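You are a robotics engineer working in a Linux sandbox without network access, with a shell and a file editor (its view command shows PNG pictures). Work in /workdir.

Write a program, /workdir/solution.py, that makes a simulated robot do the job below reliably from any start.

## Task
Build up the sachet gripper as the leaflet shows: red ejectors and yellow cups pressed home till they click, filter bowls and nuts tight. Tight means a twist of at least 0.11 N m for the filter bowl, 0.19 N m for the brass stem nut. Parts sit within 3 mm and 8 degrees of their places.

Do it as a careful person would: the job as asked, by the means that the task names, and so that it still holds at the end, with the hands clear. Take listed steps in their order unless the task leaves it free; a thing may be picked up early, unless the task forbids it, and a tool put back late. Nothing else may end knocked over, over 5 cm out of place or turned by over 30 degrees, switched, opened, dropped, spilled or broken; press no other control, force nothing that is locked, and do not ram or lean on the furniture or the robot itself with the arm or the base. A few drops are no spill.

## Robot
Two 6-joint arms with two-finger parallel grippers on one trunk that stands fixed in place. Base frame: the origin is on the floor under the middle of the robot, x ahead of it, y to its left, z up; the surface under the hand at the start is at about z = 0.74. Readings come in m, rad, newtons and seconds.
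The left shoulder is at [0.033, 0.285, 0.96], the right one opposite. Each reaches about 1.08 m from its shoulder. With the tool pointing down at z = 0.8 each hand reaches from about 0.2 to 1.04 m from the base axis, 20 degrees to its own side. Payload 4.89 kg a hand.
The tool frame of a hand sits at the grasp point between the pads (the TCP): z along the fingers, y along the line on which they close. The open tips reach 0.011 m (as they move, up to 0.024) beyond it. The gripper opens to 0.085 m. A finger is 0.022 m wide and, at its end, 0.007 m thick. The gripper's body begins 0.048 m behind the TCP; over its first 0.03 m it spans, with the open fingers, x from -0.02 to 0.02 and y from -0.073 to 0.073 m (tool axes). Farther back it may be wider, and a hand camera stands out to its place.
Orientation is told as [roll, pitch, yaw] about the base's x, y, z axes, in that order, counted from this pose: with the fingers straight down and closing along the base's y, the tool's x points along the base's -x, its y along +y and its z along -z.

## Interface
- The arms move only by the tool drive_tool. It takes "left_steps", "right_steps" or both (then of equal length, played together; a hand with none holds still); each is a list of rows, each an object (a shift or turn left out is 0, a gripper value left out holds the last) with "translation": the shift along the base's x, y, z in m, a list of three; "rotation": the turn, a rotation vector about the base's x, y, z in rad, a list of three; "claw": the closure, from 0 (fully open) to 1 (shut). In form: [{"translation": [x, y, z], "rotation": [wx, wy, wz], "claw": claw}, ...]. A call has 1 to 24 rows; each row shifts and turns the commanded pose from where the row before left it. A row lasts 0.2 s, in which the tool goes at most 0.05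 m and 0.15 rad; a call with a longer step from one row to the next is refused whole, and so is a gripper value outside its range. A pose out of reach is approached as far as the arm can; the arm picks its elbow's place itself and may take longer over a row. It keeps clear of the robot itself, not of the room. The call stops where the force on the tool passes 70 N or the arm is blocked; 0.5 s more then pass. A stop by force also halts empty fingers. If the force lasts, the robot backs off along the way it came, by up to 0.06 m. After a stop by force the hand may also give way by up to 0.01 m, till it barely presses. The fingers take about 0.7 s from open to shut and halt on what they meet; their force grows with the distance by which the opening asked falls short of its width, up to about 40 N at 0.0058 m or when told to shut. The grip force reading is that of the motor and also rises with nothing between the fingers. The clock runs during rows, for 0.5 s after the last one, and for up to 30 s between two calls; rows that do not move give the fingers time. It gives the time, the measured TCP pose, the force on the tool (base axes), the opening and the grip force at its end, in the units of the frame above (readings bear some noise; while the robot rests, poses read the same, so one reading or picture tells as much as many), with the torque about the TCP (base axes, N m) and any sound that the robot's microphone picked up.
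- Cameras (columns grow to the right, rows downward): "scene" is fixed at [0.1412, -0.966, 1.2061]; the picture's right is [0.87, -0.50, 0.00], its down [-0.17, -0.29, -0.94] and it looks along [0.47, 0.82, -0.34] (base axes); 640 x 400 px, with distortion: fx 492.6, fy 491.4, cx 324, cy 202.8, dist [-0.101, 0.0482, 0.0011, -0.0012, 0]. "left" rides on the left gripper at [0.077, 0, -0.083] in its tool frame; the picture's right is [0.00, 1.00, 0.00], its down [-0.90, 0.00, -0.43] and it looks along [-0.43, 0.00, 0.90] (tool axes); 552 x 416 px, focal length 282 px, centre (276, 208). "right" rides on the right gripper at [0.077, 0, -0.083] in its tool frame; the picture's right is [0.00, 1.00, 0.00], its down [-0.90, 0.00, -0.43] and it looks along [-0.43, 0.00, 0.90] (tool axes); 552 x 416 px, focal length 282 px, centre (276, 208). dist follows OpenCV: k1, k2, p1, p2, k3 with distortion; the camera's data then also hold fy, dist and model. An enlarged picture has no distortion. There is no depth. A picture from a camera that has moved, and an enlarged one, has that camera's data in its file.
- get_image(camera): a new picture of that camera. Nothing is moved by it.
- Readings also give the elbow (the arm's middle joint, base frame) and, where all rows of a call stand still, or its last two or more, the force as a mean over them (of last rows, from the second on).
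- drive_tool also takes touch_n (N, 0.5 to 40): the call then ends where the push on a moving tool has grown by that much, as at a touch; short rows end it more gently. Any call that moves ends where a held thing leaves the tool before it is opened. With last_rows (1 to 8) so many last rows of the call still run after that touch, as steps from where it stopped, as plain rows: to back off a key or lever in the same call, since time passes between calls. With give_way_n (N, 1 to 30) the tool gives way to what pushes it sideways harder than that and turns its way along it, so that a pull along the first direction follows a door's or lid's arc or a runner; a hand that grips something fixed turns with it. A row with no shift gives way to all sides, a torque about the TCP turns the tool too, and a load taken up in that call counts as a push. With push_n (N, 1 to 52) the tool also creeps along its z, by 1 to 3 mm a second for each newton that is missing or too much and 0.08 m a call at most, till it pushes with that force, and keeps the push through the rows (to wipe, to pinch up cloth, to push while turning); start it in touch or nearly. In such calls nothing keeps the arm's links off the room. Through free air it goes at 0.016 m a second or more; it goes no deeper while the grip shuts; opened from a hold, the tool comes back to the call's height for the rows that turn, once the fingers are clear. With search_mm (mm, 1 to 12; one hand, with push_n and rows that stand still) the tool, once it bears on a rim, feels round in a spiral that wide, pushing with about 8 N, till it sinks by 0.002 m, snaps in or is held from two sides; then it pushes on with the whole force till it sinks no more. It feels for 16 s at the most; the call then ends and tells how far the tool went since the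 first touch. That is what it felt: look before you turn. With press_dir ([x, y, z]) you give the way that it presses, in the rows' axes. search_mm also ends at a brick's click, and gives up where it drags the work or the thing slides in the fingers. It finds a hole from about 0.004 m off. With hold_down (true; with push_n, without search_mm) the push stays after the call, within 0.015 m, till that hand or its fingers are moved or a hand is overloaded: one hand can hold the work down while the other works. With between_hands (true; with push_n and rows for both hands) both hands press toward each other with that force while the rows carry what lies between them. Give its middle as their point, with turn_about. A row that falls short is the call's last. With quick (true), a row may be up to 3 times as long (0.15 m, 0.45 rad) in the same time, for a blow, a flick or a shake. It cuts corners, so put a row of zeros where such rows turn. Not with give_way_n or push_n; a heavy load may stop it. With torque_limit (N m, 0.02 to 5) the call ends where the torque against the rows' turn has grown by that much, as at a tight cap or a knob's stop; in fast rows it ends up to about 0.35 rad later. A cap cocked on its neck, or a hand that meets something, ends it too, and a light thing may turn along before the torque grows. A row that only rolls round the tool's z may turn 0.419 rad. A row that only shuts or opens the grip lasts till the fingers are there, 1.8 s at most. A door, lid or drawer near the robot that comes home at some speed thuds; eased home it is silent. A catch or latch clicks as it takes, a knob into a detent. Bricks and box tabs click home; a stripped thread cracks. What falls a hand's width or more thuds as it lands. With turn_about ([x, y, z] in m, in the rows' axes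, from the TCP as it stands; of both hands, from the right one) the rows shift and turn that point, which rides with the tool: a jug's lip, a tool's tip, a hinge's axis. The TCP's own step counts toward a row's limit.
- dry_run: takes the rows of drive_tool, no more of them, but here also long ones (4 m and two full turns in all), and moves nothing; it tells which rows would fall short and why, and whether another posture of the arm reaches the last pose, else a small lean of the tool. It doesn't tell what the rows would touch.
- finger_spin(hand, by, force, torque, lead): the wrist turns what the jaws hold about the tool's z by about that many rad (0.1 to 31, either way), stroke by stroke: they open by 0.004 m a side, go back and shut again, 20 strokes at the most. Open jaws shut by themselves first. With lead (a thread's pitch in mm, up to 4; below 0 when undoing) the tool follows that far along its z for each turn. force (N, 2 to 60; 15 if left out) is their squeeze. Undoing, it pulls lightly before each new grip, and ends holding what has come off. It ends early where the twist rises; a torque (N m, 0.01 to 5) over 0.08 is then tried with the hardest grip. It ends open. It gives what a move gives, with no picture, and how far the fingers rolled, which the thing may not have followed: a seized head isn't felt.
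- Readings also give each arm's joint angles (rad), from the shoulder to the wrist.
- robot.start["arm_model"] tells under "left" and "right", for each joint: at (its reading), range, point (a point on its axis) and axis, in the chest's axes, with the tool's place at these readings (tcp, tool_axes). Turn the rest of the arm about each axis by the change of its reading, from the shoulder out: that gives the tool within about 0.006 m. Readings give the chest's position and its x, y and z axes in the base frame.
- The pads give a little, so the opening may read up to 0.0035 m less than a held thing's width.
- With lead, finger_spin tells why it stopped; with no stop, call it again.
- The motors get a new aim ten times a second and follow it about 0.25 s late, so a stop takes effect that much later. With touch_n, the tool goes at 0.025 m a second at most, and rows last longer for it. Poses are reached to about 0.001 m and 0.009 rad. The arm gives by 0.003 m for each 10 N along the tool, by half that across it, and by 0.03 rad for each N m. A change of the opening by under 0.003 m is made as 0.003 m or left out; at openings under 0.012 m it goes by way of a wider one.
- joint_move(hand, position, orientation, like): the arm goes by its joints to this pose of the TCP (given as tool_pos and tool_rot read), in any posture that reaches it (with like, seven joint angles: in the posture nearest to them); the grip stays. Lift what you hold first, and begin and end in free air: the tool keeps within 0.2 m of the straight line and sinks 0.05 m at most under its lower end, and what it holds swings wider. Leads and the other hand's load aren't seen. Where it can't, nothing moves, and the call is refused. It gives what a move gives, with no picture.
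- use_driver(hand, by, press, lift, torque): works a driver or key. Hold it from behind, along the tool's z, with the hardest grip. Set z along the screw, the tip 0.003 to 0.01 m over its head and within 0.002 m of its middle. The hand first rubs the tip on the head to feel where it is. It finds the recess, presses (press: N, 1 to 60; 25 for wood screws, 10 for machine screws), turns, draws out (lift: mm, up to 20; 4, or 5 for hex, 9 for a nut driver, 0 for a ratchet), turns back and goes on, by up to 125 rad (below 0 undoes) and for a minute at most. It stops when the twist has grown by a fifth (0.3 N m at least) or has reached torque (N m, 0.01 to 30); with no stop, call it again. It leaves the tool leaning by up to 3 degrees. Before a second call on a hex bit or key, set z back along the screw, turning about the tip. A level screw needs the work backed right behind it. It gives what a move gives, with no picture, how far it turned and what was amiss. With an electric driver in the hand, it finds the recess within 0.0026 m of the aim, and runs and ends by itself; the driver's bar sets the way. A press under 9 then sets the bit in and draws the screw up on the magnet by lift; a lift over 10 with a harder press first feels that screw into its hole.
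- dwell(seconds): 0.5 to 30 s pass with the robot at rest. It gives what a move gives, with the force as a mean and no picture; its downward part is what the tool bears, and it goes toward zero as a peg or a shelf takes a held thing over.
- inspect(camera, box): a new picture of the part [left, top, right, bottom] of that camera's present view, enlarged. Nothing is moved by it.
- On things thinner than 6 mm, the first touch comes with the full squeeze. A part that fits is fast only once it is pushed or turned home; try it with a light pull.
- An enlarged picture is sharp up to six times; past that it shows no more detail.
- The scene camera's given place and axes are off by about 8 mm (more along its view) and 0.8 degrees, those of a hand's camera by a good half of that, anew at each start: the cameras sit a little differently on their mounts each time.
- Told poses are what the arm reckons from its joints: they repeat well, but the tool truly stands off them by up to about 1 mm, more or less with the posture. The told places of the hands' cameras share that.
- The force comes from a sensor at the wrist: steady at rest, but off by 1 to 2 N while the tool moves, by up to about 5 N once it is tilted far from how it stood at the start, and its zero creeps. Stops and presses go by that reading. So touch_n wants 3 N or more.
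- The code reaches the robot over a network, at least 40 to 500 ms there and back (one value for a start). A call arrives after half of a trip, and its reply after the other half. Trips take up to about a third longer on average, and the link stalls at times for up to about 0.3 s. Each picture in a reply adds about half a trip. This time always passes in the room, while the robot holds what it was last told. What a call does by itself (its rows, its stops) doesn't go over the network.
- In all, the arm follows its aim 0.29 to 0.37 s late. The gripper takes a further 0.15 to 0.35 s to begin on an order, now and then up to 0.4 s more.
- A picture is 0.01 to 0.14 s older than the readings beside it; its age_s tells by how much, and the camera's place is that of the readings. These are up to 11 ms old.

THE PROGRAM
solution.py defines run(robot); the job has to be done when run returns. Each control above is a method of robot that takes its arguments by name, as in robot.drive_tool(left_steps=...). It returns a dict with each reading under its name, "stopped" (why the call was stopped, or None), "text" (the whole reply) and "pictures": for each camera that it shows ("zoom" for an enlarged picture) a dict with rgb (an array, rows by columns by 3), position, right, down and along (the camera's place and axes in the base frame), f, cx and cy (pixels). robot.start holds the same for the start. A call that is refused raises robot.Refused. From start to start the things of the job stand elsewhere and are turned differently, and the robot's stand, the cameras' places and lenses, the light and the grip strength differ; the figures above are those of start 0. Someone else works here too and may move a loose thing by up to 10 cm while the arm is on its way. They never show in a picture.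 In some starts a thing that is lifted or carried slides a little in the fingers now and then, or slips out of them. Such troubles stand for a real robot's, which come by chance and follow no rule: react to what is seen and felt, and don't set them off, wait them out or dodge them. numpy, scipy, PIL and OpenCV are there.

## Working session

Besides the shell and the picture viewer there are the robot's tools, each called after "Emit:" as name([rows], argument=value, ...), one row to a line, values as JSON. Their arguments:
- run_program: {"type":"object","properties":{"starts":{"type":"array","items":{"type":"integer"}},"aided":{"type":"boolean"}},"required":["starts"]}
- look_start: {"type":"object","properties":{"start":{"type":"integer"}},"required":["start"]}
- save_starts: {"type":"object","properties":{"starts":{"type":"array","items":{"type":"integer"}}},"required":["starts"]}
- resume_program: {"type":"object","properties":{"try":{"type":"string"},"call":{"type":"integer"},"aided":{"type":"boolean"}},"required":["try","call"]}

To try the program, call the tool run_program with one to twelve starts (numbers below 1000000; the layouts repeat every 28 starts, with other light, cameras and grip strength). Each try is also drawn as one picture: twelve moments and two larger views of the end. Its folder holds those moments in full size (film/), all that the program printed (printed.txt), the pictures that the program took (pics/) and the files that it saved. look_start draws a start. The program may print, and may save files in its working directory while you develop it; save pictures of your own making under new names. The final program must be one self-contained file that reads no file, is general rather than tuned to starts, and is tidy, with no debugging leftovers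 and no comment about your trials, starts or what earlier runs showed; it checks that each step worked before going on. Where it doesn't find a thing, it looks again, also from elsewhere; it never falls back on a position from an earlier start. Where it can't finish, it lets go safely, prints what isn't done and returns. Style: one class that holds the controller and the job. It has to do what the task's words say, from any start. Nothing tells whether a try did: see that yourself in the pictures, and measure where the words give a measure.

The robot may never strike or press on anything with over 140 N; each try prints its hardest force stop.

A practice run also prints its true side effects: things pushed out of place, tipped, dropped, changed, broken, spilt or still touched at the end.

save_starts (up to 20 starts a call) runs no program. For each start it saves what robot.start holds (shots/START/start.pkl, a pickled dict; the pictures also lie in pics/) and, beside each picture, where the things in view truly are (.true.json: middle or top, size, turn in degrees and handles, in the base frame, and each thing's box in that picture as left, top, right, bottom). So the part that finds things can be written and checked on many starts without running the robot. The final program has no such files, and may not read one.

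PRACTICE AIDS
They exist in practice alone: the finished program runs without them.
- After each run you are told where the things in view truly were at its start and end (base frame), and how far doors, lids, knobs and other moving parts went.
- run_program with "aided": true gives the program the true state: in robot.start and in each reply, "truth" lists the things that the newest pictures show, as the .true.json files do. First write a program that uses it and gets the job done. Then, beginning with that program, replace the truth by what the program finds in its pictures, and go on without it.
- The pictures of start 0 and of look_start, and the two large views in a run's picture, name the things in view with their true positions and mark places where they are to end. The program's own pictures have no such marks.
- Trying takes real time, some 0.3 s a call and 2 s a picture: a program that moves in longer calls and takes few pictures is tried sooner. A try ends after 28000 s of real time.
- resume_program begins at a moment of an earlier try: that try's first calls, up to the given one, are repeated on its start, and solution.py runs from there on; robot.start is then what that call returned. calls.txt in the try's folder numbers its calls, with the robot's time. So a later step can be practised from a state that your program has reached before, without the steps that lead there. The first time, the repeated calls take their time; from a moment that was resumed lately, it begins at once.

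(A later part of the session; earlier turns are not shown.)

```bash
cd /workdir; cat src/b_motion.py; cat src/c_vision.py
```

```text
    # ------------------------------------------------------------------ motion

    def tcp(self, hand):
        return np.array(self.state[hand + "_tool_pos"], float)

    def axes(self, hand):
        return Rotation.from_euler("xyz", self.state[hand + "_tool_rot"]).as_matrix() @ DOWN

    def gap(self, hand):
        return self.state[hand + "_finger_gap"]

    @staticmethod
    def tip(gap):
        """How far the fingertips reach beyond the TCP; they swing on an arc."""
        return np.sqrt(0.0575 ** 2 - (gap / 2 - 0.0055) ** 2) - 0.033

    def heading(self, hand, point, pitch=0.0, yaw=0.0):
        """The tool's yaw at that point with the wrist in the middle of its range."""
        dx, dy, _ = point + 0.242 * self.turn(yaw, pitch)[:, 2] - self.pivot[hand]
        return np.arctan2(dy, dx) + SIDE[hand] * np.arcsin(min(0.134 / np.hypot(dx, dy), 1))

    def yaw(self, hand):
        """The tool's yaw, counted on past half a turn as the wrist is wound."""
        joints = self.state[hand + "_joint angles"]
        wound = SIDE[hand] * (joints[6] - joints[0])
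        return wound + self.wrap(self.state[hand + "_tool_rot"][2] - wound)

    def wrist(self, hand, point, pitch=0.0, yaw=0.0):
        """Where the forearm ends at that pose; None if the arm cannot take it with ease."""
        back = self.turn(yaw, pitch)[:, 2]
        ahead, aside, _ = self.turn(self.heading(hand, point, pitch, yaw)).T
        link = np.cross(aside, back)
        wrist = point + 0.242 * back - 0.1 * link / np.linalg.norm(link)
        out, up = (wrist - self.pivot[hand]) @ ahead, wrist[2] - self.pivot[hand][2]
        easy = out > 0.13 and np.hypot(out, up) < 0.803 and wrist[2] > BENCH + 0.12
        return wrist if easy else None

    def within_reach(self, hand, point):
        """The nearest point for looking that is easy to reach and short of the leaflet."""
        point = np.array(point, float)
        beside = np.abs(self.leaflet[:, 1] - point[1]) < 0.08
        point[0] = min(point[0], self.leaflet[beside, 0].min(initial=9) - 0.02)
        arm = (point - self.pivot[hand]) * [1, 1, 0]
        length = np.linalg.norm(arm)
        return point + arm * (np.clip(length, *REACH) / length - 1)

    def drive(self, hand, rows, **options):
        """Plays rows, watching the load; returns why they were stopped, or None."""
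        for first in range(0, len(rows), 24):
            reply = self.robot.drive_tool(**{hand + "_steps": rows[first:first + 24]}, **options)
            self.state.update(reply)
            if self.load is not None and self.load.hand == hand:
                self.load.clicked |= "snap" in reply["text"]
                if self.gap(hand) < self.load.width - 0.003:
                    raise self.Dropped
            if reply["stopped"]:
                break
        return reply["stopped"]

    @staticmethod
    def claw(gap):
        return {"claw": float(np.clip(1 - gap / OPEN, 0, 1))}

    def move(self, hand, *points, yaw=None, pitch=None, gap=None, step=0.048, **options):
        """Straight lines through the points; the tool turns on the last of them."""
        at, axes = self.tcp(hand), self.axes(hand)
        begin = np.array([self.yaw(hand), self.state[hand + "_tool_rot"][1]])
        self.pitch[hand] = self.pitch[hand] if pitch is None else pitch
        swing = np.array([begin[0] if yaw is None else yaw, self.pitch[hand]]) - begin
        rows = []
        for number, point in enumerate(points, 1):
            last = number == len(points)
            count = int(max(1, np.ceil(np.linalg.norm(point - at) / step),
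                            last * np.ceil(np.linalg.norm(swing) / 0.135)))
            for k in range(1, count + 1):
                aim = self.turn(*(begin + last * swing * k / count)) @ DOWN
                rows.append({"translation": ((point - at) / count).tolist(),
                             "rotation": Rotation.from_matrix(aim @ axes.T).as_rotvec().tolist()})
                axes = aim
            rows += [] if last else [{}]
            at = np.asarray(point, float)
        if gap is not None:
            rows[-count].update(self.claw(gap))
        return self.drive(hand, rows, **options)

    def roll(self, hand, angle, step, before=(), **options):
        count = int(np.ceil(abs(angle) / step))
        return self.drive(hand, [*before] + [{"rotation": [0, 0, angle / count]}] * count,
                          **options)

    def travel(self, hand, point, yaw=None, pitch=0.0, gap=None):
        """Goes to a point over the top of everything; True if the tool got there.

        The other arm makes way first.  A strong lean is taken up and given up on the spot.
        """
        if self.active not in (None, hand):
            self.park(self.active)
        self.active = hand
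        point = np.asarray(point, float)
        yaw = self.yaw(hand) if yaw is None else yaw
        middle = self.heading(hand, point, pitch, yaw)
        yaw = np.clip(yaw, middle - WRIST, middle + WRIST)
        level = min(point[2], HOVER + 0.035)
        if self.tcp(hand)[2] < level - 0.012:
            self.move(hand, np.r_[self.tcp(hand)[:2], level])
        if abs(self.pitch[hand]) > 0.45:
            self.move(hand, self.tcp(hand), pitch=0.0)
        if abs(pitch) > 0.45:
            self.move(hand, point, yaw=yaw, pitch=0.0, gap=gap)
        for _ in range(2):
            self.move(hand, point, yaw=yaw, pitch=pitch, gap=gap)
            askew = Rotation.from_matrix(self.axes(hand).T @ self.turn(yaw, pitch) @ DOWN)
            if np.linalg.norm(self.tcp(hand) - point) < 0.006 and askew.magnitude() < 0.04:
                return True
        return False

    def park(self, hand):
        self.active = hand
        self.travel(hand, [0.4, 0.6 * SIDE[hand], 1.05], 0.8 * SIDE[hand])
        self.active = None
    # ---------------------------------------------------------------- pictures

    def view(self, hand, picture):
        return SimpleNamespace(
            hand=hand, picture=picture, paints={}, level=None, tcp=self.tcp(hand),
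            axes=self.axes(hand), gap=self.gap(hand),
            rgb=cv2.GaussianBlur(picture["rgb"].astype(np.float32), (0, 0), 0.7))

    def photograph(self, hand):
        return self.view(hand, self.robot.get_image(camera=hand)["pictures"][hand])

    def close_up(self, hand, points, least=150):
        """An enlarged picture that holds the points."""
        whole = self.view(hand, self.robot.start["pictures"][hand])
        pixels = self.project(whole, points)
        low, high = pixels.min(0), pixels.max(0)
        frame = np.array(whole.rgb.shape[1::-1])
        size = frame * np.clip(max((high - low + 30) / frame), least / frame[0], 1)
        corner = np.clip((low + high - size) / 2, 0, frame - size)
        box = [int(value) for value in (*corner, *(corner + size))]
        return self.view(hand, self.robot.inspect(camera=hand, box=box)["pictures"]["zoom"])

    def camera(self, view, mount=None):
        mount = self.mount[view.hand] if mount is None else mount
        axes = view.axes @ LENS_AXES
        return (view.tcp + view.axes @ LENS + axes @ mount[:3],
                axes @ cv2.Rodrigues(mount[3:6])[0], view.picture["f"] * (1 + mount[6]),
                np.array([view.picture["cx"], view.picture["cy"]]) - 0.5)

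    def project(self, view, points, mount=None):
        place, axes, focal, centre = self.camera(view, mount)
        seen = (np.asarray(points) - place) @ axes
        return centre + focal * seen[..., :2] / np.maximum(seen[..., 2:], 0.005)

    def on_level(self, view, pixels, height):
        place, axes, focal, centre = self.camera(view)
        flat = (np.asarray(pixels, float) - centre) / focal
        rays = np.concatenate([flat, np.ones_like(flat[..., :1])], -1) @ axes.T
        return place + rays * (height - place[2]) / np.minimum(rays[..., 2:], -0.01)

    def pixel_size(self, view, point):
        place, axes, focal, _ = self.camera(view)
        return max((point - place) @ axes[:, 2], 0.02) / focal

    def ground(self, view, height=BENCH):
        rows, columns = np.indices(view.rgb.shape[:2])
        return self.on_level(view, np.stack([columns, rows], -1), height)

    def silhouette(self, view, solids, grow=0):
        mask = np.zeros(view.rgb.shape[:2], np.uint8)
        for solid in solids:
            pixels = np.clip(self.project(view, solid), -5000, 5000).round().astype(np.int32)
            cv2.fillConvexPoly(mask, cv2.convexHull(pixels), 1)
        return cv2.dilate(mask, np.ones((2 * grow + 1,) * 2, np.uint8)) > 0

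    def fingers(self, view, grow=0):
        """Where the hand's own fingers are in the picture."""
        half = view.gap / 2
        tip = self.tip(view.gap)
        pad = [(x, y, z) for x in (-0.011, 0.011) for y, z in (
            (half, tip), (half + 0.008, tip), (half, tip - 0.04), (half + 0.02, tip - 0.04))]
        link = [(x, y, z) for x in (-0.02, 0.02) for y, z in (
            (half, tip - 0.038), (half + 0.032, tip - 0.045), (0.008, -0.07), (0.075, -0.07))]
        solids = [np.array(part) * [1, side, 1] @ view.axes.T + view.tcp
                  for part in (pad, link) for side in (1, -1)]
        return self.silhouette(view, solids, grow)

    def balance(self, views):
        """Takes each camera's colour cast from the bench, which fills most of a wide view."""
        for hand in SIDE:
            colours = []
            for view in (view for view in views if view.hand == hand):
                spot = self.ground(view)[::4, ::4]
                bench = (np.abs(spot[..., 0] - 0.52) < 0.27) & (np.abs(spot[..., 1] + 0.1) < 0.45)
                colour = view.rgb[::4, ::4][bench & ~self.fingers(view, 4)[::4, ::4]]
                colours.append(colour / np.maximum(colour[:, 1:2], 1))
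            self.tint[hand] = (np.median(np.vstack(colours), 0) / BENCH_TINT).astype(np.float32)

    def colours(self, view):
        """Adds hue, saturation, and brightness as a multiple of the bench's, to a view."""
        if view.level is None:
            rgb = view.rgb / self.tint[view.hand]
            soft = cv2.GaussianBlur(rgb, (0, 0), 2) + 1
            off = np.linalg.norm(soft / soft[..., 1:2] - BENCH_TINT, axis=-1)
            bench = (off < 0.05) & (soft[..., 1] > 35)
            view.level = np.median(soft[..., 1][bench if bench.mean() > 0.03 else off >= 0])
            share = (bench & (soft[..., 1] > 0.7 * view.level)).astype(np.float32)
            local = [cv2.blur(cv2.blur(layer, (61, 61)), (61, 61))
                     for layer in (share * soft[..., 1], share)]
            local = (local[0] + 0.02 * view.level) / (local[1] + 0.02)
            view.hue = cv2.cvtColor(rgb / 512, cv2.COLOR_RGB2HSV)[..., 0]
            view.vivid = (rgb.max(-1) - rgb.min(-1)) / (rgb.max(-1) + 0.15 * view.level)
            view.bright = rgb.mean(-1) / (local * BENCH_TINT.mean())
            view.warm, view.cold = ((rgb[..., k] + 10) / (rgb[..., 1] + 10) for k in (0, 2))
            view.green = 2 * soft[..., 1] / (soft[..., 0] + soft[..., 2])
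            view.bench = (off < 0.06) & (view.bright < 1.25) | (view.bright < 0.6)
        return view

    def whiteness(self, view):
        """White against the bench and, on the block, against the pale deck."""
        ahead = self.on_level(view, np.array(view.bright.shape[::-1]) / [2, 3], BENCH + 0.03)
        size = int(0.02 / self.pixel_size(view, ahead)) | 1
        bright = view.bright + 0.05
        bright /= np.clip(cv2.morphologyEx(cv2.blur(bright, (3, 3)), cv2.MORPH_OPEN,
                                           np.ones((size, size))) + 0.08, 0.75, 1.1)
        white = np.clip(np.log(bright) / 0.55 + 3 * (view.warm - 0.92), -0.3, 1.6)
        block = self.body(self.fixtures(view.hand)[0])
        deck = self.silhouette(view, [block[block[:, 2] > DECK - 0.001]])
        if deck[::4, ::4].any():
            grey = view.rgb.mean(-1)
            nearest = ndimage.distance_transform_edt(~deck[::4, ::4], return_distances=False,
                                                     return_indices=True)
            around = cv2.medianBlur(grey[::4, ::4][tuple(nearest)].astype(np.uint8),
                                    min(3 * size // 4 | 1, 99))
            around = cv2.resize(around.astype(np.float32), grey.shape[::-1])
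            white[self.silhouette(view, [block], 1)] = 0
            white[deck] = np.clip(np.log((grey + 5) / (around + 5)) / 0.25, -0.3, 1.6)[deck]
        return np.where(view.vivid < 0.25, white, 0)

    def paint(self, view, colour):
        """How much each pixel has that colour, from 0 to about 1."""
        if colour not in view.paints:
            self.colours(view)
            if colour == "white":
                paint = self.whiteness(view)
            elif colour == "clear":
                paint = np.clip((view.cold - 1.025) / 0.06, 0, 1) * (view.bright > 0.5)
            else:
                hue, width = HUES[colour]
                paint = (np.minimum(view.vivid / 0.7, 1.1)
                         * np.exp(-(self.wrap(view.hue - hue, 360) / width) ** 4))
            view.paints[colour] = paint.astype(np.float32)
        return view.paints[colour]

    def score(self, view, kind):
        """How much each pixel looks like the inside of that kind's outline."""
        score = self.paint(view, kind.layers[0].colour)
        return np.maximum(score, np.clip(self.paint(view, "white"), 0, 1)) if kind is CUP else score

    def shapes(self, kind):
        """Convex outlines of a part about its foot, with -1 for holes."""
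        _, radius, low, high = kind.layers[0]
        shapes = [(self.prism(radius, low, kind.height if kind is CUP else high, kind.length), 1)]
        if kind is PLATE:
            hole = self.prism(STEM.radius, high, high)
            shapes += [(hole + [k * PITCH, 0, 0], -1) for k in (-1, 0, 1)]
        if kind is FILTER:
            shapes.append((self.prism(0.0056, high, high), 1))
        return shapes

    @staticmethod
    def sample(image, pixels):
        return ndimage.map_coordinates(image, [pixels[..., 1], pixels[..., 0]], order=1,
                                       mode="constant", cval=np.nan)

    def edges(self, view, score, hidden, solid, sign, span):
        """Walks round a solid's outline and finds the nearest falling edge across it."""
        hull = cv2.convexHull(self.project(view, solid).astype(np.float32))[:, 0].astype(float)
        sides = np.roll(hull, -1, 0) - hull
        lengths = np.linalg.norm(sides, axis=1) + 1e-9
        ends = np.cumsum(lengths)
        count = int(np.clip(ends[-1] / 4, 24, 120))
        along = (np.arange(count) + 0.5) * ends[-1] / count
        side = np.searchsorted(ends, along)
        spots = hull[side] + sides[side] * (1 - (ends[side] - along) / lengths[side])[:, None]
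        normals = sides[side][:, ::-1] * [1, -1] / lengths[side][:, None]
        normals *= np.sign(((spots - hull.mean(0)) * normals).sum(1))[:, None]
        offsets = np.arange(-span - 3, span + 3.01, 0.5)
        profile = self.sample(score, spots[:, None] + offsets[:, None] * normals[:, None])
        shown = ~np.isnan(profile).any(1) & (self.sample(hidden, spots) < 0.5)
        slope = -sign * ndimage.gaussian_filter1d(np.nan_to_num(profile), 2.5, order=1) * 10
        best = np.argmax((slope * np.exp(-(offsets / (1.5 * span)) ** 2))[:, 5:-5], 1) + 5
        before, peak, after = (slope[np.arange(count), best + k] for k in (-1, 0, 1))
        fine = np.clip(0.5 * (after - before) / np.maximum(2 * peak - before - after, 1e-6), -1, 1)
        reach = (spots * normals).sum(1) + offsets[best] + 0.5 * fine
        weight = np.where(peak > 0.12, np.sqrt(np.clip(peak / 0.6, 0, 1)), 0)
        return normals[shown], reach[shown], weight[shown]

    def sliding(self, thing):
        """The poses of a thing that is shifted over its support and, if it is long, turned."""
        return lambda p: (thing.foot + [p[0], p[1], 0],
                          self.turn(p[2]) @ thing.axes if len(p) > 2 else thing.axes)

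    def fit(self, view, score, shapes, pose, slack, hidden=None, span=0.004):
        """Fits outlines to the edges of a score picture.

        pose(parameters) gives foot and axes; slack is how far each may stray from zero.
        Returns the parameters and the share of the visible outline that agrees.
        """
        hidden = np.float32(self.fingers(view) if hidden is None else hidden)
        parameters = np.zeros(len(slack) + 1)       # the last one widens the outline
        pixel = self.pixel_size(view, pose(parameters[:-1])[0])
        unit = max(0.0003 / pixel, 0.5)

        def solids(parameters):
            foot, axes = pose(parameters[:-1])
            return [points @ axes.T + foot for points, _ in shapes]

        def misses(parameters):
            return np.concatenate([
                reach - (normals @ self.project(view, solid).T).max(1, initial=-1e9)
                - sign * parameters[-1] for solid, (normals, reach, _), (_, sign)
                in zip(solids(parameters), found, shapes)]) / unit

        def cost(parameters):
            miss = misses(parameters)
            return np.r_[weight * np.sign(miss) * np.sqrt(np.log1p(miss ** 2)),
                         parameters / np.r_[slack, unit / 2]]

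        for share in (1, 0.5, 0.3):
            found = [self.edges(view, score, hidden, solid, sign, max(share * span / pixel, 2))
                     for solid, (_, sign) in zip(solids(parameters), shapes)]
            weight = np.concatenate([edge[2] for edge in found])
            if np.count_nonzero(weight) < 8:
                return np.zeros(len(slack)), 0.0
            parameters = least_squares(cost, parameters, x_scale=np.r_[slack, 5], method="lm",
                                       max_nfev=60, xtol=1e-4, ftol=1e-4).x
        return parameters[:-1], float(np.mean((np.abs(misses(parameters)) < 2.2) & (weight > 0)))
```

```bash
cd /workdir; cat src/d_block.py src/e_parts.py
```

```text
    # ------------------------------------------------- the block and the cameras

    def spot_block(self, view):
        """The block's x, y, yaw from its pattern of dark bosses and holes, or None."""
        grey = view.rgb.mean(-1)
        size = int(0.036 / self.pixel_size(view, self.on_level(view, [276, 100], DECK))) | 1
        around = cv2.morphologyEx(grey, cv2.MORPH_CLOSE, np.ones((size, size), np.uint8))
        dark = (grey < 0.55 * around) & (around > self.colours(view).level) & (view.vivid < 0.4)
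        _, _, stats, middles = cv2.connectedComponentsWithStats(dark.astype(np.uint8))
        spots = self.on_level(view, middles[1:], DECK + 0.003)
        widths = np.sqrt(stats[1:, 4] * 4 / np.pi) * [self.pixel_size(view, p) for p in spots]
        bosses = spots[(widths > 0.015) & (widths < 0.03), :2]
        holes = spots[(widths > 0.006) & (widths < 0.015), :2]
        for one, other in permutations(bosses, 2):
            line, middle = other - one, (one + other) / 2
            if abs(np.linalg.norm(line) - 2 * PITCH) > 0.012:
                continue
            yaw = np.arctan2(-line[0], line[1])
            site = np.r_[middle - ROW * np.array([np.cos(yaw), np.sin(yaw)]), yaw]
            wanted = self.on_block(site, [[0, k * PITCH, 0] for k in (-1, 0, 1)])[:, :2]
            hits = sum(np.any(np.linalg.norm(holes - p, axis=1) < 0.006) for p in wanted)
            if hits >= 2 and np.linalg.norm(bosses - middle, axis=1).min() < 0.006:
                return site
        return None

    def landmarks(self, view, site):
        """The pixels of those bosses and holes that show clearly, by their number."""
        score = -np.clip(view.rgb.mean(-1) / np.percentile(view.rgb.mean(-1), 85), 0, 1)
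        boss, hole = self.prism(BOSS.radius, -0.005, 0.005), self.prism(0.0058, 0, 0)
        found = {}
        for number, mark in enumerate(self.on_block(site, MARKS)):
            shape = [(boss if MARKS[number, 0] else hole, 1)]
            pose = self.sliding(self.thing(BOSS, mark))
            shift, quality = self.fit(view, score, shape, pose, [0.01, 0.01])
            if quality > 0.7:
                found[number] = self.project(view, pose(shift)[0])
        return found

    def solve_mount(self, hand, views, sites):
        """Finds how the camera sits on the hand, and the block, from views all round it."""
        spread = np.r_[[0.006] * 3, [0.015] * 3, 0.002, [9.0] * 3, [0.0003] * 12]

        def misses(unknown):
            # Light shifts each mark a little, alike in all views: the last 12 unknowns.
            marks = MARKS + np.c_[unknown[10:].reshape(6, 2), np.zeros(6)]
            points = self.on_block(unknown[7:10], marks)
            return np.concatenate([
                (self.project(view, points[list(found)], unknown[:7]) - list(found.values()))
                .ravel() * self.pixel_size(view, points[2]) for view, found in marked]) / 0.0003

        def cost(unknown, robust):
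            miss = misses(unknown)
            return np.r_[np.sign(miss) * np.sqrt(np.log1p(miss ** 2)) if robust else miss,
                         unknown / spread]

        unknown = np.r_[self.mount[hand], np.mean(sites, 0), np.zeros(12)]
        for _ in range(2):
            marked = [(view, self.landmarks(view, site)) for view, site in zip(views, sites)]
            marked = [(view, found) for view, found in marked if len(found) >= 3]
            if len(marked) < 4:
                return False
            for robust in (False, True):
                unknown = least_squares(cost, unknown, x_scale=0.01, args=(robust,)).x
            self.mount[hand], sites = unknown[:7], [unknown[7:10]] * len(views)
        self.sites[hand] = unknown[7:10]
        self.trace("mount", hand, unknown[:10], np.std(misses(unknown)), len(misses(unknown)) // 2)
        return np.median(np.abs(misses(unknown))) < 2

    def calibrate(self, hand, views):
        """Photographs the block from several heights and sides; views are wide ones to add."""
        seen = [(view, self.spot_block(view)) for view in views if view.hand == hand]
        seen = [(view, site) for view, site in seen if site is not None]
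        rounds = (((0.0, 0.07, 0.0), (0.0, 0.0, 1.4), (0.0, 0.02, 2.7), (0.0, 0.0, -1.4),
                   (0.0, 0.02, -2.7), (-0.05, 0.0, 0.0), (0.05, 0.0, 0.0)),
                  ((0.0, 0.06, -2.0), (0.03, 0.04, -0.7), (-0.03, 0.04, 0.7), (0.0, 0.06, 2.0)))
        for poses in rounds:
            for aside, height, roll in poses:
                site = self.site(hand)
                point = self.within_reach(
                    hand, self.on_block(site, [ROW / 2, aside, HOVER - DECK + height]))
                self.travel(hand, point, gap=OPEN)
                self.roll(hand, self.heading(hand, point) + roll - self.yaw(hand), 0.41)
                view = self.close_up(hand, self.on_block(
                    site, list(product((-0.014, 0.056), (-0.097, 0.097), (0, 0.01)))))
                found = self.spot_block(view)
                seen.append((view, site if found is None else found))
            if self.solve_mount(hand, *zip(*seen)):
                return
        raise self.GiveUp(f"the {hand} camera does not show the block clearly")


    # ----------------------------------------------------------- standing parts

    def outlines(self, view, things, grow=0.002):
        size = self.pixel_size(view, np.r_[view.tcp[:2], DECK])
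        return self.silhouette(view, map(self.body, things), int(np.ceil(grow / size)))

    def hidden(self, view, level=BENCH):
        """Where something may stand between the camera and a part on that level."""
        return self.fingers(view, 2) | self.outlines(view, [
            thing for thing in self.fixtures(view.hand)
            if thing.foot[2] + thing.kind.height > level + 0.008])

    @staticmethod
    def cell(points):
        """Where points lie on the map of the bench, as pixels."""
        return (np.asarray(points)[..., :2] - CELLS[0, 0]) / CELL

    def map_bench(self, view):
        """Marks where the bench shows: greenish in shade too, unlike all that lies on it."""
        self.colours(view)
        bench = ((view.green > 1.03) & (view.vivid < 0.35) & (view.bright > 0.12)
                 & (view.bright < 1.3) & ~self.hidden(view) & ~self.fingers(view, 10))
        points = np.dstack([CELLS, np.full(self.bare.shape, BENCH + 0.008)])
        self.bare |= self.sample(np.float32(bench), self.project(view, points)) > 0.99

    def in_work_area(self, hand, points):
        """On the bench, before the leaflet, and short of the other kit to the right."""
        _, labels, stats, _ = cv2.connectedComponentsWithStats(np.uint8(self.bare))
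        cells = cv2.findNonZero(np.uint8(labels == stats[1:, 4].argmax() + 1))
        bench = cv2.fillConvexPoly(np.zeros(labels.shape, np.float32), cv2.convexHull(cells), 1)
        inside = self.sample(bench, self.cell(points)) > 0.5
        if len(self.leaflet):
            inside &= points[..., 0] < np.interp(points[..., 1], *self.leaflet.T[::-1], 9, 9)
        return inside & (points[..., 1] > self.site(hand)[1] - 0.55)

    def measure(self, view, part, hidden, span=0.004):
        """Fits a part's outline near its place; says also how well the part fills it."""
        kind = part.kind
        pose, score, shapes = self.sliding(part), self.score(view, kind), self.shapes(kind)
        slack = [0.01, 0.01, 0.1] if kind is PLATE else [0.01, 0.01]
        shift, quality = self.fit(view, score, shapes, pose, slack, hidden, span)
        foot, axes = pose(shift)
        solid = shapes[0][0] @ axes.T + foot
        pixel = self.pixel_size(view, foot)
        inner = self.silhouette(view, [solid])
        near, far = (self.silhouette(view, [solid], int(d / pixel) + k)
                     for d, k in ((0.001, 1), (0.003, 3)))
        area = cv2.contourArea(cv2.convexHull(self.project(view, solid).astype(np.float32)))
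        within, ring = score[inner & ~hidden] > 0.35, far & ~near & ~hidden
        return SimpleNamespace(
            kind=kind, foot=foot, axes=axes, quality=quality, pixel=pixel, mask=near,
            shift=np.linalg.norm(shift[:2]), shown=min(within.size / max(area, 1), 1),
            cover=within.sum() / max(within.size, 1),
            spill=np.sum(score[ring] > 0.45) / max(ring.sum(), 1),
            free=np.sum(view.bench[ring]) / max(ring.sum(), 1))

    def plate_guess(self, view, mask):
        """Centre line of the green patch; along it, the shift at which the holes agree."""
        points = self.on_level(view, np.argwhere(mask)[:, ::-1], BENCH + PLATE_REST + PLATE.height)
        middle = points.mean(0)
        way = np.linalg.eigh(np.cov(points.T))[1][:, 2]
        axes = self.turn(np.arctan2(way[1], way[0]))
        along, across, _ = ((points - middle) @ axes).T
        shift = min(np.arange(-0.1, 0.1, 0.001), key=lambda s: (
            np.mean(np.abs(along - s) > PLATE.length)
            + 10 * np.mean(np.hypot(self.wrap(along - s, PITCH), across) < 0.004)))
        return self.thing(PLATE, middle + axes @ [shift, 0, -PLATE.height], axes)

    def detect(self, view, kind, hidden, allowed):
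        """The parts of one kind that stand on the bench in this picture."""
        score, layer = self.score(view, kind), kind.layers[0]
        mask = (score > (0.6 if kind is FILTER else 0.45)) & ~hidden & allowed
        found = []
        count, labels, stats, middles = cv2.connectedComponentsWithStats(np.uint8(mask))
        for label in range(1, count):
            pixel = self.pixel_size(view, self.on_level(view, middles[label], BENCH + kind.height))
            disc = np.pi * (kind.radius / pixel) ** 2
            blob = labels == label if 0.3 * disc < stats[label, 4] < 20 * disc else None
            for _ in range(3):
                if blob is None or blob.sum() < (2 if kind is PLATE else 0.3) * disc:
                    break
                if kind is PLATE:
                    guesses = [self.plate_guess(view, blob)]
                else:
                    filled = cv2.GaussianBlur(score * blob, (0, 0), 0.8 * kind.radius / pixel)
                    peak = np.unravel_index(filled.argmax(), filled.shape)[::-1]
                    guesses = [self.thing(kind, self.on_level(view, peak, BENCH + up) - up * UP)
                               for up in ((layer.low + kind.height) / 2, kind.height)]
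                seen = max((self.measure(view, guess, hidden, 0.006) for guess in guesses),
                           key=lambda seen: seen.quality + seen.cover)
                blob = blob & ~seen.mask
                seen.sure = (seen.quality * seen.shown * min(seen.cover / 0.7, 1)
                             * (1 - seen.spill) * min(seen.free / 0.5, 1))
                self.trace("candidate", view, seen)
                if seen.sure > 0.45 and seen.cover > 0.3 and seen.spill < 0.35:
                    found.append(seen)
        return found

    def is_gone(self, view, part):
        """Whether the part's place is in plain view and lacks its colour."""
        spot = self.silhouette(view, [self.shapes(part.kind)[0][0] @ part.axes.T + part.foot], 2)
        return (spot.any() and not spot[[0, -1]].any() and not spot[:, [0, -1]].any()
                and np.mean(self.hidden(view, self.body(part)[:, 2].min())[spot]) < 0.1
                and np.mean(self.score(view, part.kind)[spot] > 0.4) < 0.04)

    def note(self, view, first=False):
        """Brings the loose parts up to date with a wide picture.

        After the first look round, a part that is new or has moved is in doubt.
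        """
        self.map_bench(view)
        hidden = self.hidden(view)
        self.loose = [part for part in self.loose if not self.is_gone(view, part)]
        allowed = (self.in_work_area(view.hand, self.ground(view, BENCH + 0.02))
                   & ~self.outlines(view, [part for part in self.loose if part.examined]))
        for kind in (PLATE, BOWL, EJECTOR, SLEEVE, CUP, NUT, FILTER):
            known = [part for part in self.parts(kind) if not part.examined]
            for seen in self.detect(view, kind, hidden, allowed):
                allowed &= ~seen.mask
                apart = [np.linalg.norm((part.foot - seen.foot)[:2]) for part in known]
                if min(apart, default=9) < (1 if kind is PLATE else 0.015):
                    part = known.pop(np.argmin(apart))
                else:
                    part = self.thing(kind, seen.foot)
                    self.loose.append(part)
                part.doubt |= not first and min(apart, default=9) > 0.008
                worth = seen.sure ** 2 / seen.pixel
                if worth > 0.5 * part.worth:
                    part.foot, part.axes, part.sure, part.worth = (
                        seen.foot, seen.axes, seen.sure, worth)
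                if kind is not PLATE:
                    self.bare |= np.linalg.norm(CELLS - part.foot[:2], axis=-1) < kind.radius + 0.01

    def parts(self, kind):
        """The loose parts of a kind, the surest first."""
        return sorted((part for part in self.loose if part.kind is kind),
                      key=lambda part: (part.doubt, -part.sure))

    def forget(self, part):
        self.loose = [other for other in self.loose if other is not part]

    def find_leaflet(self, views):
        """Finds the line on which the leaflet stands behind the block."""
        foot = {}
        for view in map(self.colours, views):
            ground = self.ground(view)
            offset = self.in_block(self.site(view.hand), ground)
            paper = ((view.bright > 1.2) & (view.vivid < 0.2) & ~self.hidden(view)
                     & (offset[..., 0] > 0.1) & (np.abs(offset[..., 1]) < 0.35))
            _, labels, stats, _ = cv2.connectedComponentsWithStats(np.uint8(paper))
            for label in np.flatnonzero(stats[1:, 4] > 400) + 1:
                x, y, _ = ground[labels == label].T
                for strip in np.unique(np.round(y / 0.01)) if np.ptp(y) > 0.09 else ():
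                    nearest = x[np.round(y / 0.01) == strip].min()
                    foot[strip * 0.01] = min(nearest, foot.get(strip * 0.01, 9))
        if len(foot) > 8:
            y, x = np.array(sorted(foot.items())).T
            slope, level = max(((s, c) for s in np.arange(-0.3, 0.3, 0.02) for c in x - s * y),
                               key=lambda line: np.sum(np.abs(x - np.polyval(line, y)) < 0.005))
            on = y[np.abs(x - slope * y - level) < 0.008]
            y = np.arange(on.min() - 0.005, on.max() + 0.01, 0.005)
            self.leaflet = np.c_[slope * y + level, y]

    def survey(self):
        """Finds the block, trues both cameras on it, and lists what is on the bench."""
        views = [self.view(hand, self.robot.start["pictures"][hand]) for hand in SIDE]
        for hand, spots in (("left", ((0.72, 0.24), (0.38, 0.24))),
                            ("right", ((0.38, -0.36), (0.72, -0.36), (0.58, -0.1)))):
            for spot in spots:
                self.travel(hand, [*spot, 1.07], 0.0, gap=OPEN)
                views.append(self.photograph(hand))
        self.balance(views)
        further = product((0.45, 0.68), (-0.25, 0.0))
        seen = [self.spot_block(view) for view in views]
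        while all(site is None for site in seen):
            spot = next(further, None)
            if spot is None:
                raise self.GiveUp("the block was not found")
            self.travel("right", [*spot, 1.0], 0.0)
            seen.append(self.spot_block(self.photograph("right")))
        self.sites["right"] = next(site for site in reversed(seen) if site is not None)
        for hand in ("right", "left"):
            self.calibrate(hand, views)
        self.find_leaflet(views)
        self.bare |= self.block_distance("right", CELLS) < 0.008
        for view in views:
            self.map_bench(view)
        for view in views:
            self.note(view, first=True)
```

```bash
cd /workdir; cat src/e_stray.py; cat dev.py; cat rv.py; cat off.py
```

```text
    # ------------------------------------------------------------- fallen parts

    def evidence(self, view, colour):
        """What each pixel says for (above 0) or against an unknown part of that colour.

        Gives two pictures: for a part that is lower than the deck, and for one above it.
        """
        block, *things = self.fixtures(view.hand) + [p for p in self.loose if not p.doubt]
        cover = self.outlines(view, [block], 0.001)
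        gain = np.clip(self.paint(view, colour), 0, 1) - 0.4
        for low in (True, False):
            group = [thing for thing in things if (self.middle(thing)[2] < DECK - 0.01) == low]
            alike = [thing for thing in group if thing.kind in (PEDESTAL, FLANGE) and colour in (
                "blue", "clear") or any(layer.colour == colour for layer in thing.kind.layers)]
            shown = ~cover if low else True
            gain[self.outlines(view, group, 0.001) & shown & (gain < 0)] = 0
            gain[self.outlines(view, alike) & shown] = 0
        gain *= ~self.fingers(view, 4) * (1 if colour in HUES else 0.5)
        return np.where(cover, 0, gain), gain

    def strays(self, view, kind):
        """Guesses at parts where a kind's colour shows with nothing known to account for it."""
        gain = self.evidence(view, kind.layers[0].colour)[1]
        mask = (gain > 0.1) & self.in_work_area(view.hand, self.ground(view, BENCH + 0.02))
        mask = cv2.morphologyEx(np.uint8(mask), cv2.MORPH_OPEN, np.ones((3, 3)))
        _, _, stats, middles = cv2.connectedComponentsWithStats(mask)
        full = 2 * kind.radius * max(2 * kind.length, kind.height, 2 * kind.radius)
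        found = []
        for count, pixel in zip(stats[1:, 4], middles[1:]):
            point = self.on_level(view, pixel, DECK + kind.radius)
            if self.block_distance(view.hand, point) > 0.005:
                point = self.on_level(view, pixel, BENCH + kind.radius)
            share = count * self.pixel_size(view, point) ** 2 / full
            if 0.12 < share < 2.5:
                found.append(self.thing(kind, point - UP * kind.height / 2, doubt=True))
                found[-1].sure = min(share, 1 / share)
        return found

    def look_round(self, hand, part):
        """Close pictures of a part's place from three sides; by the block, from outside."""
        point = self.middle(part)
        local = self.in_block(self.site(hand), point)
        if point[2] < DECK and self.block_distance(hand, point) < 0.035:
            outside = np.abs(local) - [BLOCK.radius, BLOCK.length]
            inward = -np.sign(local) * np.exp(outside / 0.01)
            ways = [(self.site(hand)[2] + np.arctan2(inward[1], inward[0]) + roll, 0.12)
                    for roll in (-1.0, 0.0, 1.0)]
        else:
            ways = [(self.heading(hand, point) + roll, 0.06) for roll in (-2.0, 0.0, 2.0)]
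        middle = self.heading(hand, point)
        ways = sorted((middle + self.wrap(yaw - middle), back) for yaw, back in ways)
        views = []
        for yaw, back in ways if self.yaw(hand) < middle else ways[::-1]:
            spot = np.r_[point[:2], HOVER + 0.03] - back * self.turn(yaw)[:, 0]
            self.travel(hand, self.within_reach(hand, spot), yaw, gap=OPEN)
            views.append(self.close_up(hand, self.prism(0.055 + part.kind.length, -0.02, 0.03)
                                       + point))
        return views

    def agreement(self, views, gains, kind, centre, axes, grow=0.0):
        """The evidence within a part's layers, and how much of it there is either way.

        centre is that of the first layer.
        """
        main, last = kind.layers[0], kind.layers[-1]
        foot = centre - axes[:, 2] * (main.low + main.high) / 2
        solids = [self.prism(radius + grow, low - grow * (low == 0),
                             high + grow * (high == kind.height), kind.length) @ axes.T + foot
                  for _, radius, low, high in kind.layers]
        sums = np.zeros(2)
        for view, layers in zip(views, gains):
            outlines = [self.project(view, solid) for solid in solids]
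            frame = view.rgb.shape[1::-1]
            x, y = corner = np.clip(np.min(outlines, (0, 1)), 0, frame).astype(int)
            right, bottom = np.clip(np.max(outlines, (0, 1)) + 2, corner, frame).astype(int)
            labels = np.zeros((bottom - y + 1, right - x + 1), np.uint8)
            nearer = (self.camera(view)[0] - centre) @ axes[:, 2] * (last.low - main.low) > 0
            for number in range(len(solids))[::1 if nearer and last.colour != "clear" else -1]:
                hull = cv2.convexHull(np.int32(np.clip(outlines[number] - corner, -2e3, 2e3) * 16))
                cv2.fillConvexPoly(labels, hull, number + 1, shift=4)
            for number, gain in enumerate(layers, 1):
                values = gain[int(centre[2] > DECK)][y:bottom, x:right][labels[:-1, :-1] == number]
                sums += values.sum(), np.abs(values).sum()
        return sums

    def likeliest_spot(self, views, gains, part):
        """The point near a part's place at which its main colour shows in all pictures."""
        kind, point = part.kind, self.middle(part)
        size = max(kind.radius, kind.length / 3)
        span = np.arange(-1, 1, size / (0.15 + 1.5 * kind.length)) * (0.05 + kind.length / 2)
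        points = np.array(list(product(point[0] + span, point[1] + span,
                                       np.arange(BENCH + 0.004, DECK + 0.1, 0.004))))
        votes = 0
        for view, layers in zip(views, gains):
            blur = 0.6 * size / self.pixel_size(view, point)
            low, high = (self.sample(cv2.GaussianBlur(np.maximum(gain, 0), (0, 0), blur),
                                     self.project(view, points)) for gain in layers[0])
            votes += np.sqrt(np.nan_to_num(np.where(points[:, 2] > DECK, high, low)))
        return points[np.argmax(votes)]

    def settle(self, views, gains, kind, pose, freedom, step, rounds=150):
        """Improves a pose by the numbered freedoms: shifts, then turns, on the base's axes."""
        def changed(parameters):
            change = np.zeros(6)
            change[list(freedom)] = step * parameters
            turn = cv2.Rodrigues(change[3:] / max(kind.length, 0.015))[0]
            return pose[0] + change[:3], turn @ pose[1]

        simplex = np.eye(len(freedom) + 1, len(freedom), -1)
        best = minimize(lambda p: -self.agreement(views, gains, kind, *changed(p))[0], simplex[0],
                        method="Nelder-Mead",
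                        options={"initial_simplex": simplex, "maxfev": rounds, "xatol": 0.02})
        return -best.fun, changed(best.x)

    def shows_collar(self, views, centre):
        """Whether a nut's upper face has the step of its collar."""
        radii, angles = np.meshgrid(np.arange(0.0072, 0.0108, 0.0003), np.arange(48) * np.pi / 24)
        spokes = np.dstack([radii * np.cos(angles), radii * np.sin(angles), 0 * radii + 0.006])
        steps = []
        for view in views:
            pixels = self.project(view, spokes + centre)
            brass = self.sample(cv2.blur(self.paint(view, "brass"), (5, 5)), pixels) > 0.3
            steps += list(np.ptp(self.sample(np.log(view.rgb.mean(-1) + 5), pixels)[brass.all(1)], 1))
        return len(steps) > 10 and np.median(steps) > 0.11

    def resting_poses(self, kind, centre, axes):
        """Poses near that one with the part square, on a known level or not, and their freedoms."""
        lift = (kind.layers[0].low + kind.layers[0].high) / 2
        levels = [BENCH, DECK] + [DECK + PLATE.seat + PLATE.height] * ((PLATE, 0) in self.done)
        rises = {0: lift}
        if kind is PLATE:
            levels = [BENCH, BENCH + PLATE_REST]
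        else:
            rises.update({np.pi / 2: kind.radius, -np.pi / 2: kind.radius, np.pi: kind.height - lift})
        for pitch, rise in rises.items():
            square = self.turn(np.arctan2(*axes[1::-1, 0 if kind is PLATE else 2]), pitch)
            level = min(levels, key=lambda level: abs(level + rise - centre[2]))
            yield (np.r_[centre[:2], level + rise], square), (0, 1, 5)
            yield (centre, square), (0, 1, 2, 5)

    def locate(self, views, part):
        """The foot and axes that agree best with several pictures; None if no such part shows.

        A pose with fewer freedoms is preferred where it does nearly as well.
        """
        kind, main = part.kind, part.kind.layers[0]
        gains = [[self.evidence(view, layer.colour) for layer in kind.layers] for view in views]
        size = max(kind.radius, kind.length / 3)
        if kind is PLATE:
            starts = [self.turn(yaw) for yaw in np.arange(8) * np.pi / 8]
        else:
            starts = [self.turn(0, 0), self.turn(0, np.pi)] + [
                self.turn(yaw, np.pi / 2) for yaw in np.arange(8) * np.pi / 4]
        spot = self.likeliest_spot(views, gains, part)
        fits = [self.settle(views, gains, kind, (spot, axes), range(6), size / 2) for axes in starts]
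        for keep, step in ((4, 0.3), (3, -0.15), (2, 0.08)):
            fits = [self.settle(views, gains, kind, pose, range(6), step * size, 250)
                    for _, pose in sorted(fits, key=lambda fit: -fit[0])[:keep]]
        total, free = max(fits, key=lambda fit: fit[0])
        leeway = 0.015 if kind is PLATE else 0.07 if kind in (BOWL, NUT, CUP) else 0.03
        fits = [(total * (1 - leeway), free)]
        for pose, freedom in self.resting_poses(kind, *free):
            total, pose = self.settle(views, gains, kind, pose, freedom, 0.002)
            fits.append((total * (1 - leeway / 2 * (2 in freedom)), pose))
        centre, axes = max(fits, key=lambda fit: fit[0])[1]
        if kind is NUT and abs(axes[2, 2]) > 0.7:
            sense = -1 if self.shows_collar(views, centre) else 1
            centre, axes = max(fits, key=lambda fit: fit[0] * (sense * fit[1][1][2, 2] > 0.7))[1]
        inside = self.agreement(views, gains, kind, centre, axes)
        around = self.agreement(views, gains, kind, centre, axes, 0.003) - inside
        seen = inside[0] * self.pixel_size(views[1], centre) ** 2 / (np.pi * kind.radius ** 2)
        self.trace("locate", kind.name, seen, inside[0] / max(inside[1], 1), around[0] / max(around[1], 1))
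        if seen < 0.25 or inside[0] < 0.4 * inside[1] or around[0] > -0.3 * around[1]:
            return None
        if len(kind.layers) == 1 and axes[2, 2] < 0:    # both ends are alike
            axes = axes * [1, -1, -1]
        return centre - axes[:, 2] * (main.low + main.high) / 2, axes

    def examine(self, part):
        """Settles whether a part in doubt is there, and how it lies."""
        point = self.middle(part)
        hand = min(SIDE, key=lambda hand: np.linalg.norm(point - self.pivot[hand])
                   + 0.15 * (hand != self.active))
        self.forget(part)
        for _ in range(2):
            pose = self.locate(self.look_round(hand, part), part)
            if pose is None:
                return False
            part.foot, part.axes = pose
            if np.linalg.norm(self.middle(part) - point) < 0.03:
                break
        part.doubt, part.examined, part.sure = False, True, 1.0
        self.loose.append(part)
        self.trace("examined", part, part.axes[:, 2])
        return True


# ---- practice-only tracing ----
import pickle, time, traceback
np.set_printoptions(precision=4, suppress=True, linewidth=200)
class Spy:
    def __init__(s, robot, say):
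        s.r = robot; s.start = robot.start; s.Refused = robot.Refused; s.say = say; s.n = 0
    def __getattr__(s, name):
        def f(**k):
            r = getattr(s.r, name)(**k); s.n += 1
            if 'time' in r:
                h = 'left' if 'left_steps' in k or k.get('hand') == 'left' else 'right'
                o = {a: b for a, b in k.items() if not a.endswith('_steps')}
                extra = [l for l in r['text'].split('\n') if not l.startswith(('time', 'left_', 'right_', 'chest', 'left joints', 'right joints'))]
                s.say(f"  . {h[0]} n={len(k.get(h+'_steps',[]))} {o or ''} p={r[h+'_tool_pos']} r={r[h+'_tool_rot']} F={r[h+'_wrist_force']} Mz={r[h+'_moment'][2]} g={r[h+'_finger_gap']}/{r[h+'_gripper_force']} {'; '.join(extra)[:230]}")
            return r
        return f
class Dev(SachetGripperJob):
    def __init__(s, robot):
        s.out = open('log.txt', 'w'); s.saved = []; s.t0 = time.time()
        super().__init__(Spy(robot, s.say))
    def say(s, t):
        s.out.write(f"[{s.robot.n} {s.state['time']:.0f}s] {t}\n"); s.out.flush()
    def view(s, hand, picture):
        v = super().view(hand, picture); v.id = None
        if picture is not s.robot.start['pictures'][hand] or s.robot.n == 0:
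            v.id = len(s.saved)
            s.saved.append(dict(hand=hand, n=s.robot.n, png=cv2.imencode('.jpg', picture['rgb'], [1, 97])[1], pic={k: x for k, x in picture.items() if k != 'rgb'},
                                tcp=v.tcp, axes=v.axes, gap=v.gap, done=[(STEPS.index(k), i) for k, i in s.done], tags=[]))
        return v
    def trace(s, tag, *a):
        if tag == 'candidate': return
        def show(x):
            if isinstance(x, SimpleNamespace):
                if hasattr(x, 'rgb'): return f'v{x.id}'
                return '{' + ' '.join(f"{k}={v.name if k=='kind' else np.round(v,4) if isinstance(v,(float,np.ndarray)) else v}" for k, v in vars(x).items()
                                      if k in ('kind', 'foot', 'quality', 'cover', 'spill', 'shown', 'sure', 'cost', 'room', 'yaw', 'pitch', 'gap', 'lying')) + '}'
            return str(np.round(x, 4) if isinstance(x, float) else x)
        if a and isinstance(a[0], SimpleNamespace) and hasattr(a[0], 'rgb') and a[0].id is not None:
            o = a[1]
            s.saved[a[0].id]['tags'].append(dict(tag=tag, kind=STEPS.index(o.kind), foot=o.foot.copy(), axes=o.axes.copy(), rest=a[2:]))
        s.say(tag + ' ' + ' '.join(show(x) for x in a))
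    def survey(s):
        super().survey()
        s.say('loose ' + '; '.join(f"{p.kind.name[:9]} {p.foot[:2].round(3)} {p.sure:.2f}" for p in s.loose))
        s.say(f'leaflet {s.leaflet[[0,-1]].ravel() if len(s.leaflet) else None} clutter {len(s.clutter)}')
def run(robot):
    j = Dev(robot)
    try: TEST(j)
    except Exception: j.say(traceback.format_exc()); print('CRASH')
    j.say(f'real {time.time()-j.t0:.0f}')
    pickle.dump(dict(views=j.saved, mount=j.mount, tint=j.tint, sites=j.sites, leaflet=j.leaflet, clutter=j.clutter), open('views.pkl', 'wb'))
    print('done', len(j.done))
def TEST(j): j.run()
"""offline replay of the views of a run"""
from off import *
def load(run):
    d=pickle.load(open((glob.glob(f'/workdir/runs/{run}/views.pkl') or glob.glob(f'/workdir/runs/{run}*/views.pkl'))[0],'rb'))
    j=job(shot(0)); j.mount=d['mount']; j.tint=d['tint']; j.sites=d['sites']; j.leaflet=d['leaflet']
    j.d=d
    return j
def getview(j,i):
    s=j.d['views'][i]; rgb=cv2.imdecode(s['png'],1); pic=dict(s['pic'],rgb=rgb)
    v=j.view(s['hand'],pic); v.tcp=s['tcp']; v.axes=s['axes']; v.gap=s['gap']; v.tags=s['tags']; v.n=s['n']; v.id=i
    j.done=[(STEPS[k],x) for k,x in s['done']]
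    return v
def draw(j,v,solids,col=(255,0,255),im=None):
    im=v.picture['rgb'].copy() if im is None else im
    for s in solids:
        cv2.polylines(im,[cv2.convexHull((j.project(v,s)*8).astype(np.int32))],True,col,1,cv2.LINE_AA,3)
    return im
def sheet(ims,cols,out,scale=1.0):
    ims=[cv2.resize(i,(int(552*scale),int(416*scale)),interpolation=cv2.INTER_AREA) for i in ims]
    while len(ims)%cols: ims.append(np.zeros_like(ims[0]))
    cv2.imwrite(out,np.vstack([np.hstack(ims[i:i+cols]) for i in range(0,len(ims),cols)])[...,::-1])
if __name__=='__main__':
    import sys
    j=load(sys.argv[1]); ims=[]
    for i in sys.argv[4:]:
        v=getview(j,int(i)); im=v.picture['rgb'].copy(); cv2.putText(im,f'v{i}',(4,22),0,0.8,(255,255,0),2); ims.append(im)
    sheet(ims,int(sys.argv[2]),'pics/m.png',float(sys.argv[3]))
def drops(pat='013'):
    import os
    for d in sorted(glob.glob(f'/workdir/runs/{pat}*')):
        if os.path.exists(d+'/drops.pkl'):
            j=load(d.split('/')[-1])
            for r in pickle.load(open(d+'/drops.pkl','rb')): yield j,d[-2:],r
def crop(j,v,c,half,size=200,im=None):
    u=j.project(v,np.array(c)); s=int(2*half/j.pixel_size(v,np.array(c)))
    return cv2.resize(cv2.getRectSubPix(v.picture['rgb'] if im is None else im,(s,s),tuple(map(float,u))),(size,size),interpolation=cv2.INTER_AREA)
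def tiles(T,cols,out='/workdir/pics/m.png'):
    T=list(T)
    while len(T)%cols: T.append(np.zeros_like(T[0]))
    cv2.imwrite(out,np.vstack([np.hstack(T[i:i+cols]) for i in range(0,len(T),cols)])[...,::-1])
"""offline helpers"""
import pickle,numpy as np,cv2,glob,json,types,time
np.set_printoptions(precision=4,suppress=True,linewidth=170)
src=''.join(open(f).read() for f in sorted(glob.glob('/workdir/src/*.py')))
exec(compile(src,'sol','exec'))
class Job(SachetGripperJob):
    def trace(s,*a):
        s.log.append(a)
def job(start):
    j=Job(types.SimpleNamespace(start=start)); j.log=[]; return j
def shot(s): return pickle.load(open(f'/workdir/shots/{s}/start.pkl','rb'))
NAMES={'ejector cartridge':EJECTOR,'filter element':FILTER,'filter bowl':BOWL,'spacer sleeve':SLEEVE,'backing plate':PLATE,'brass stem nut':NUT,'bellows cup':CUP}
```

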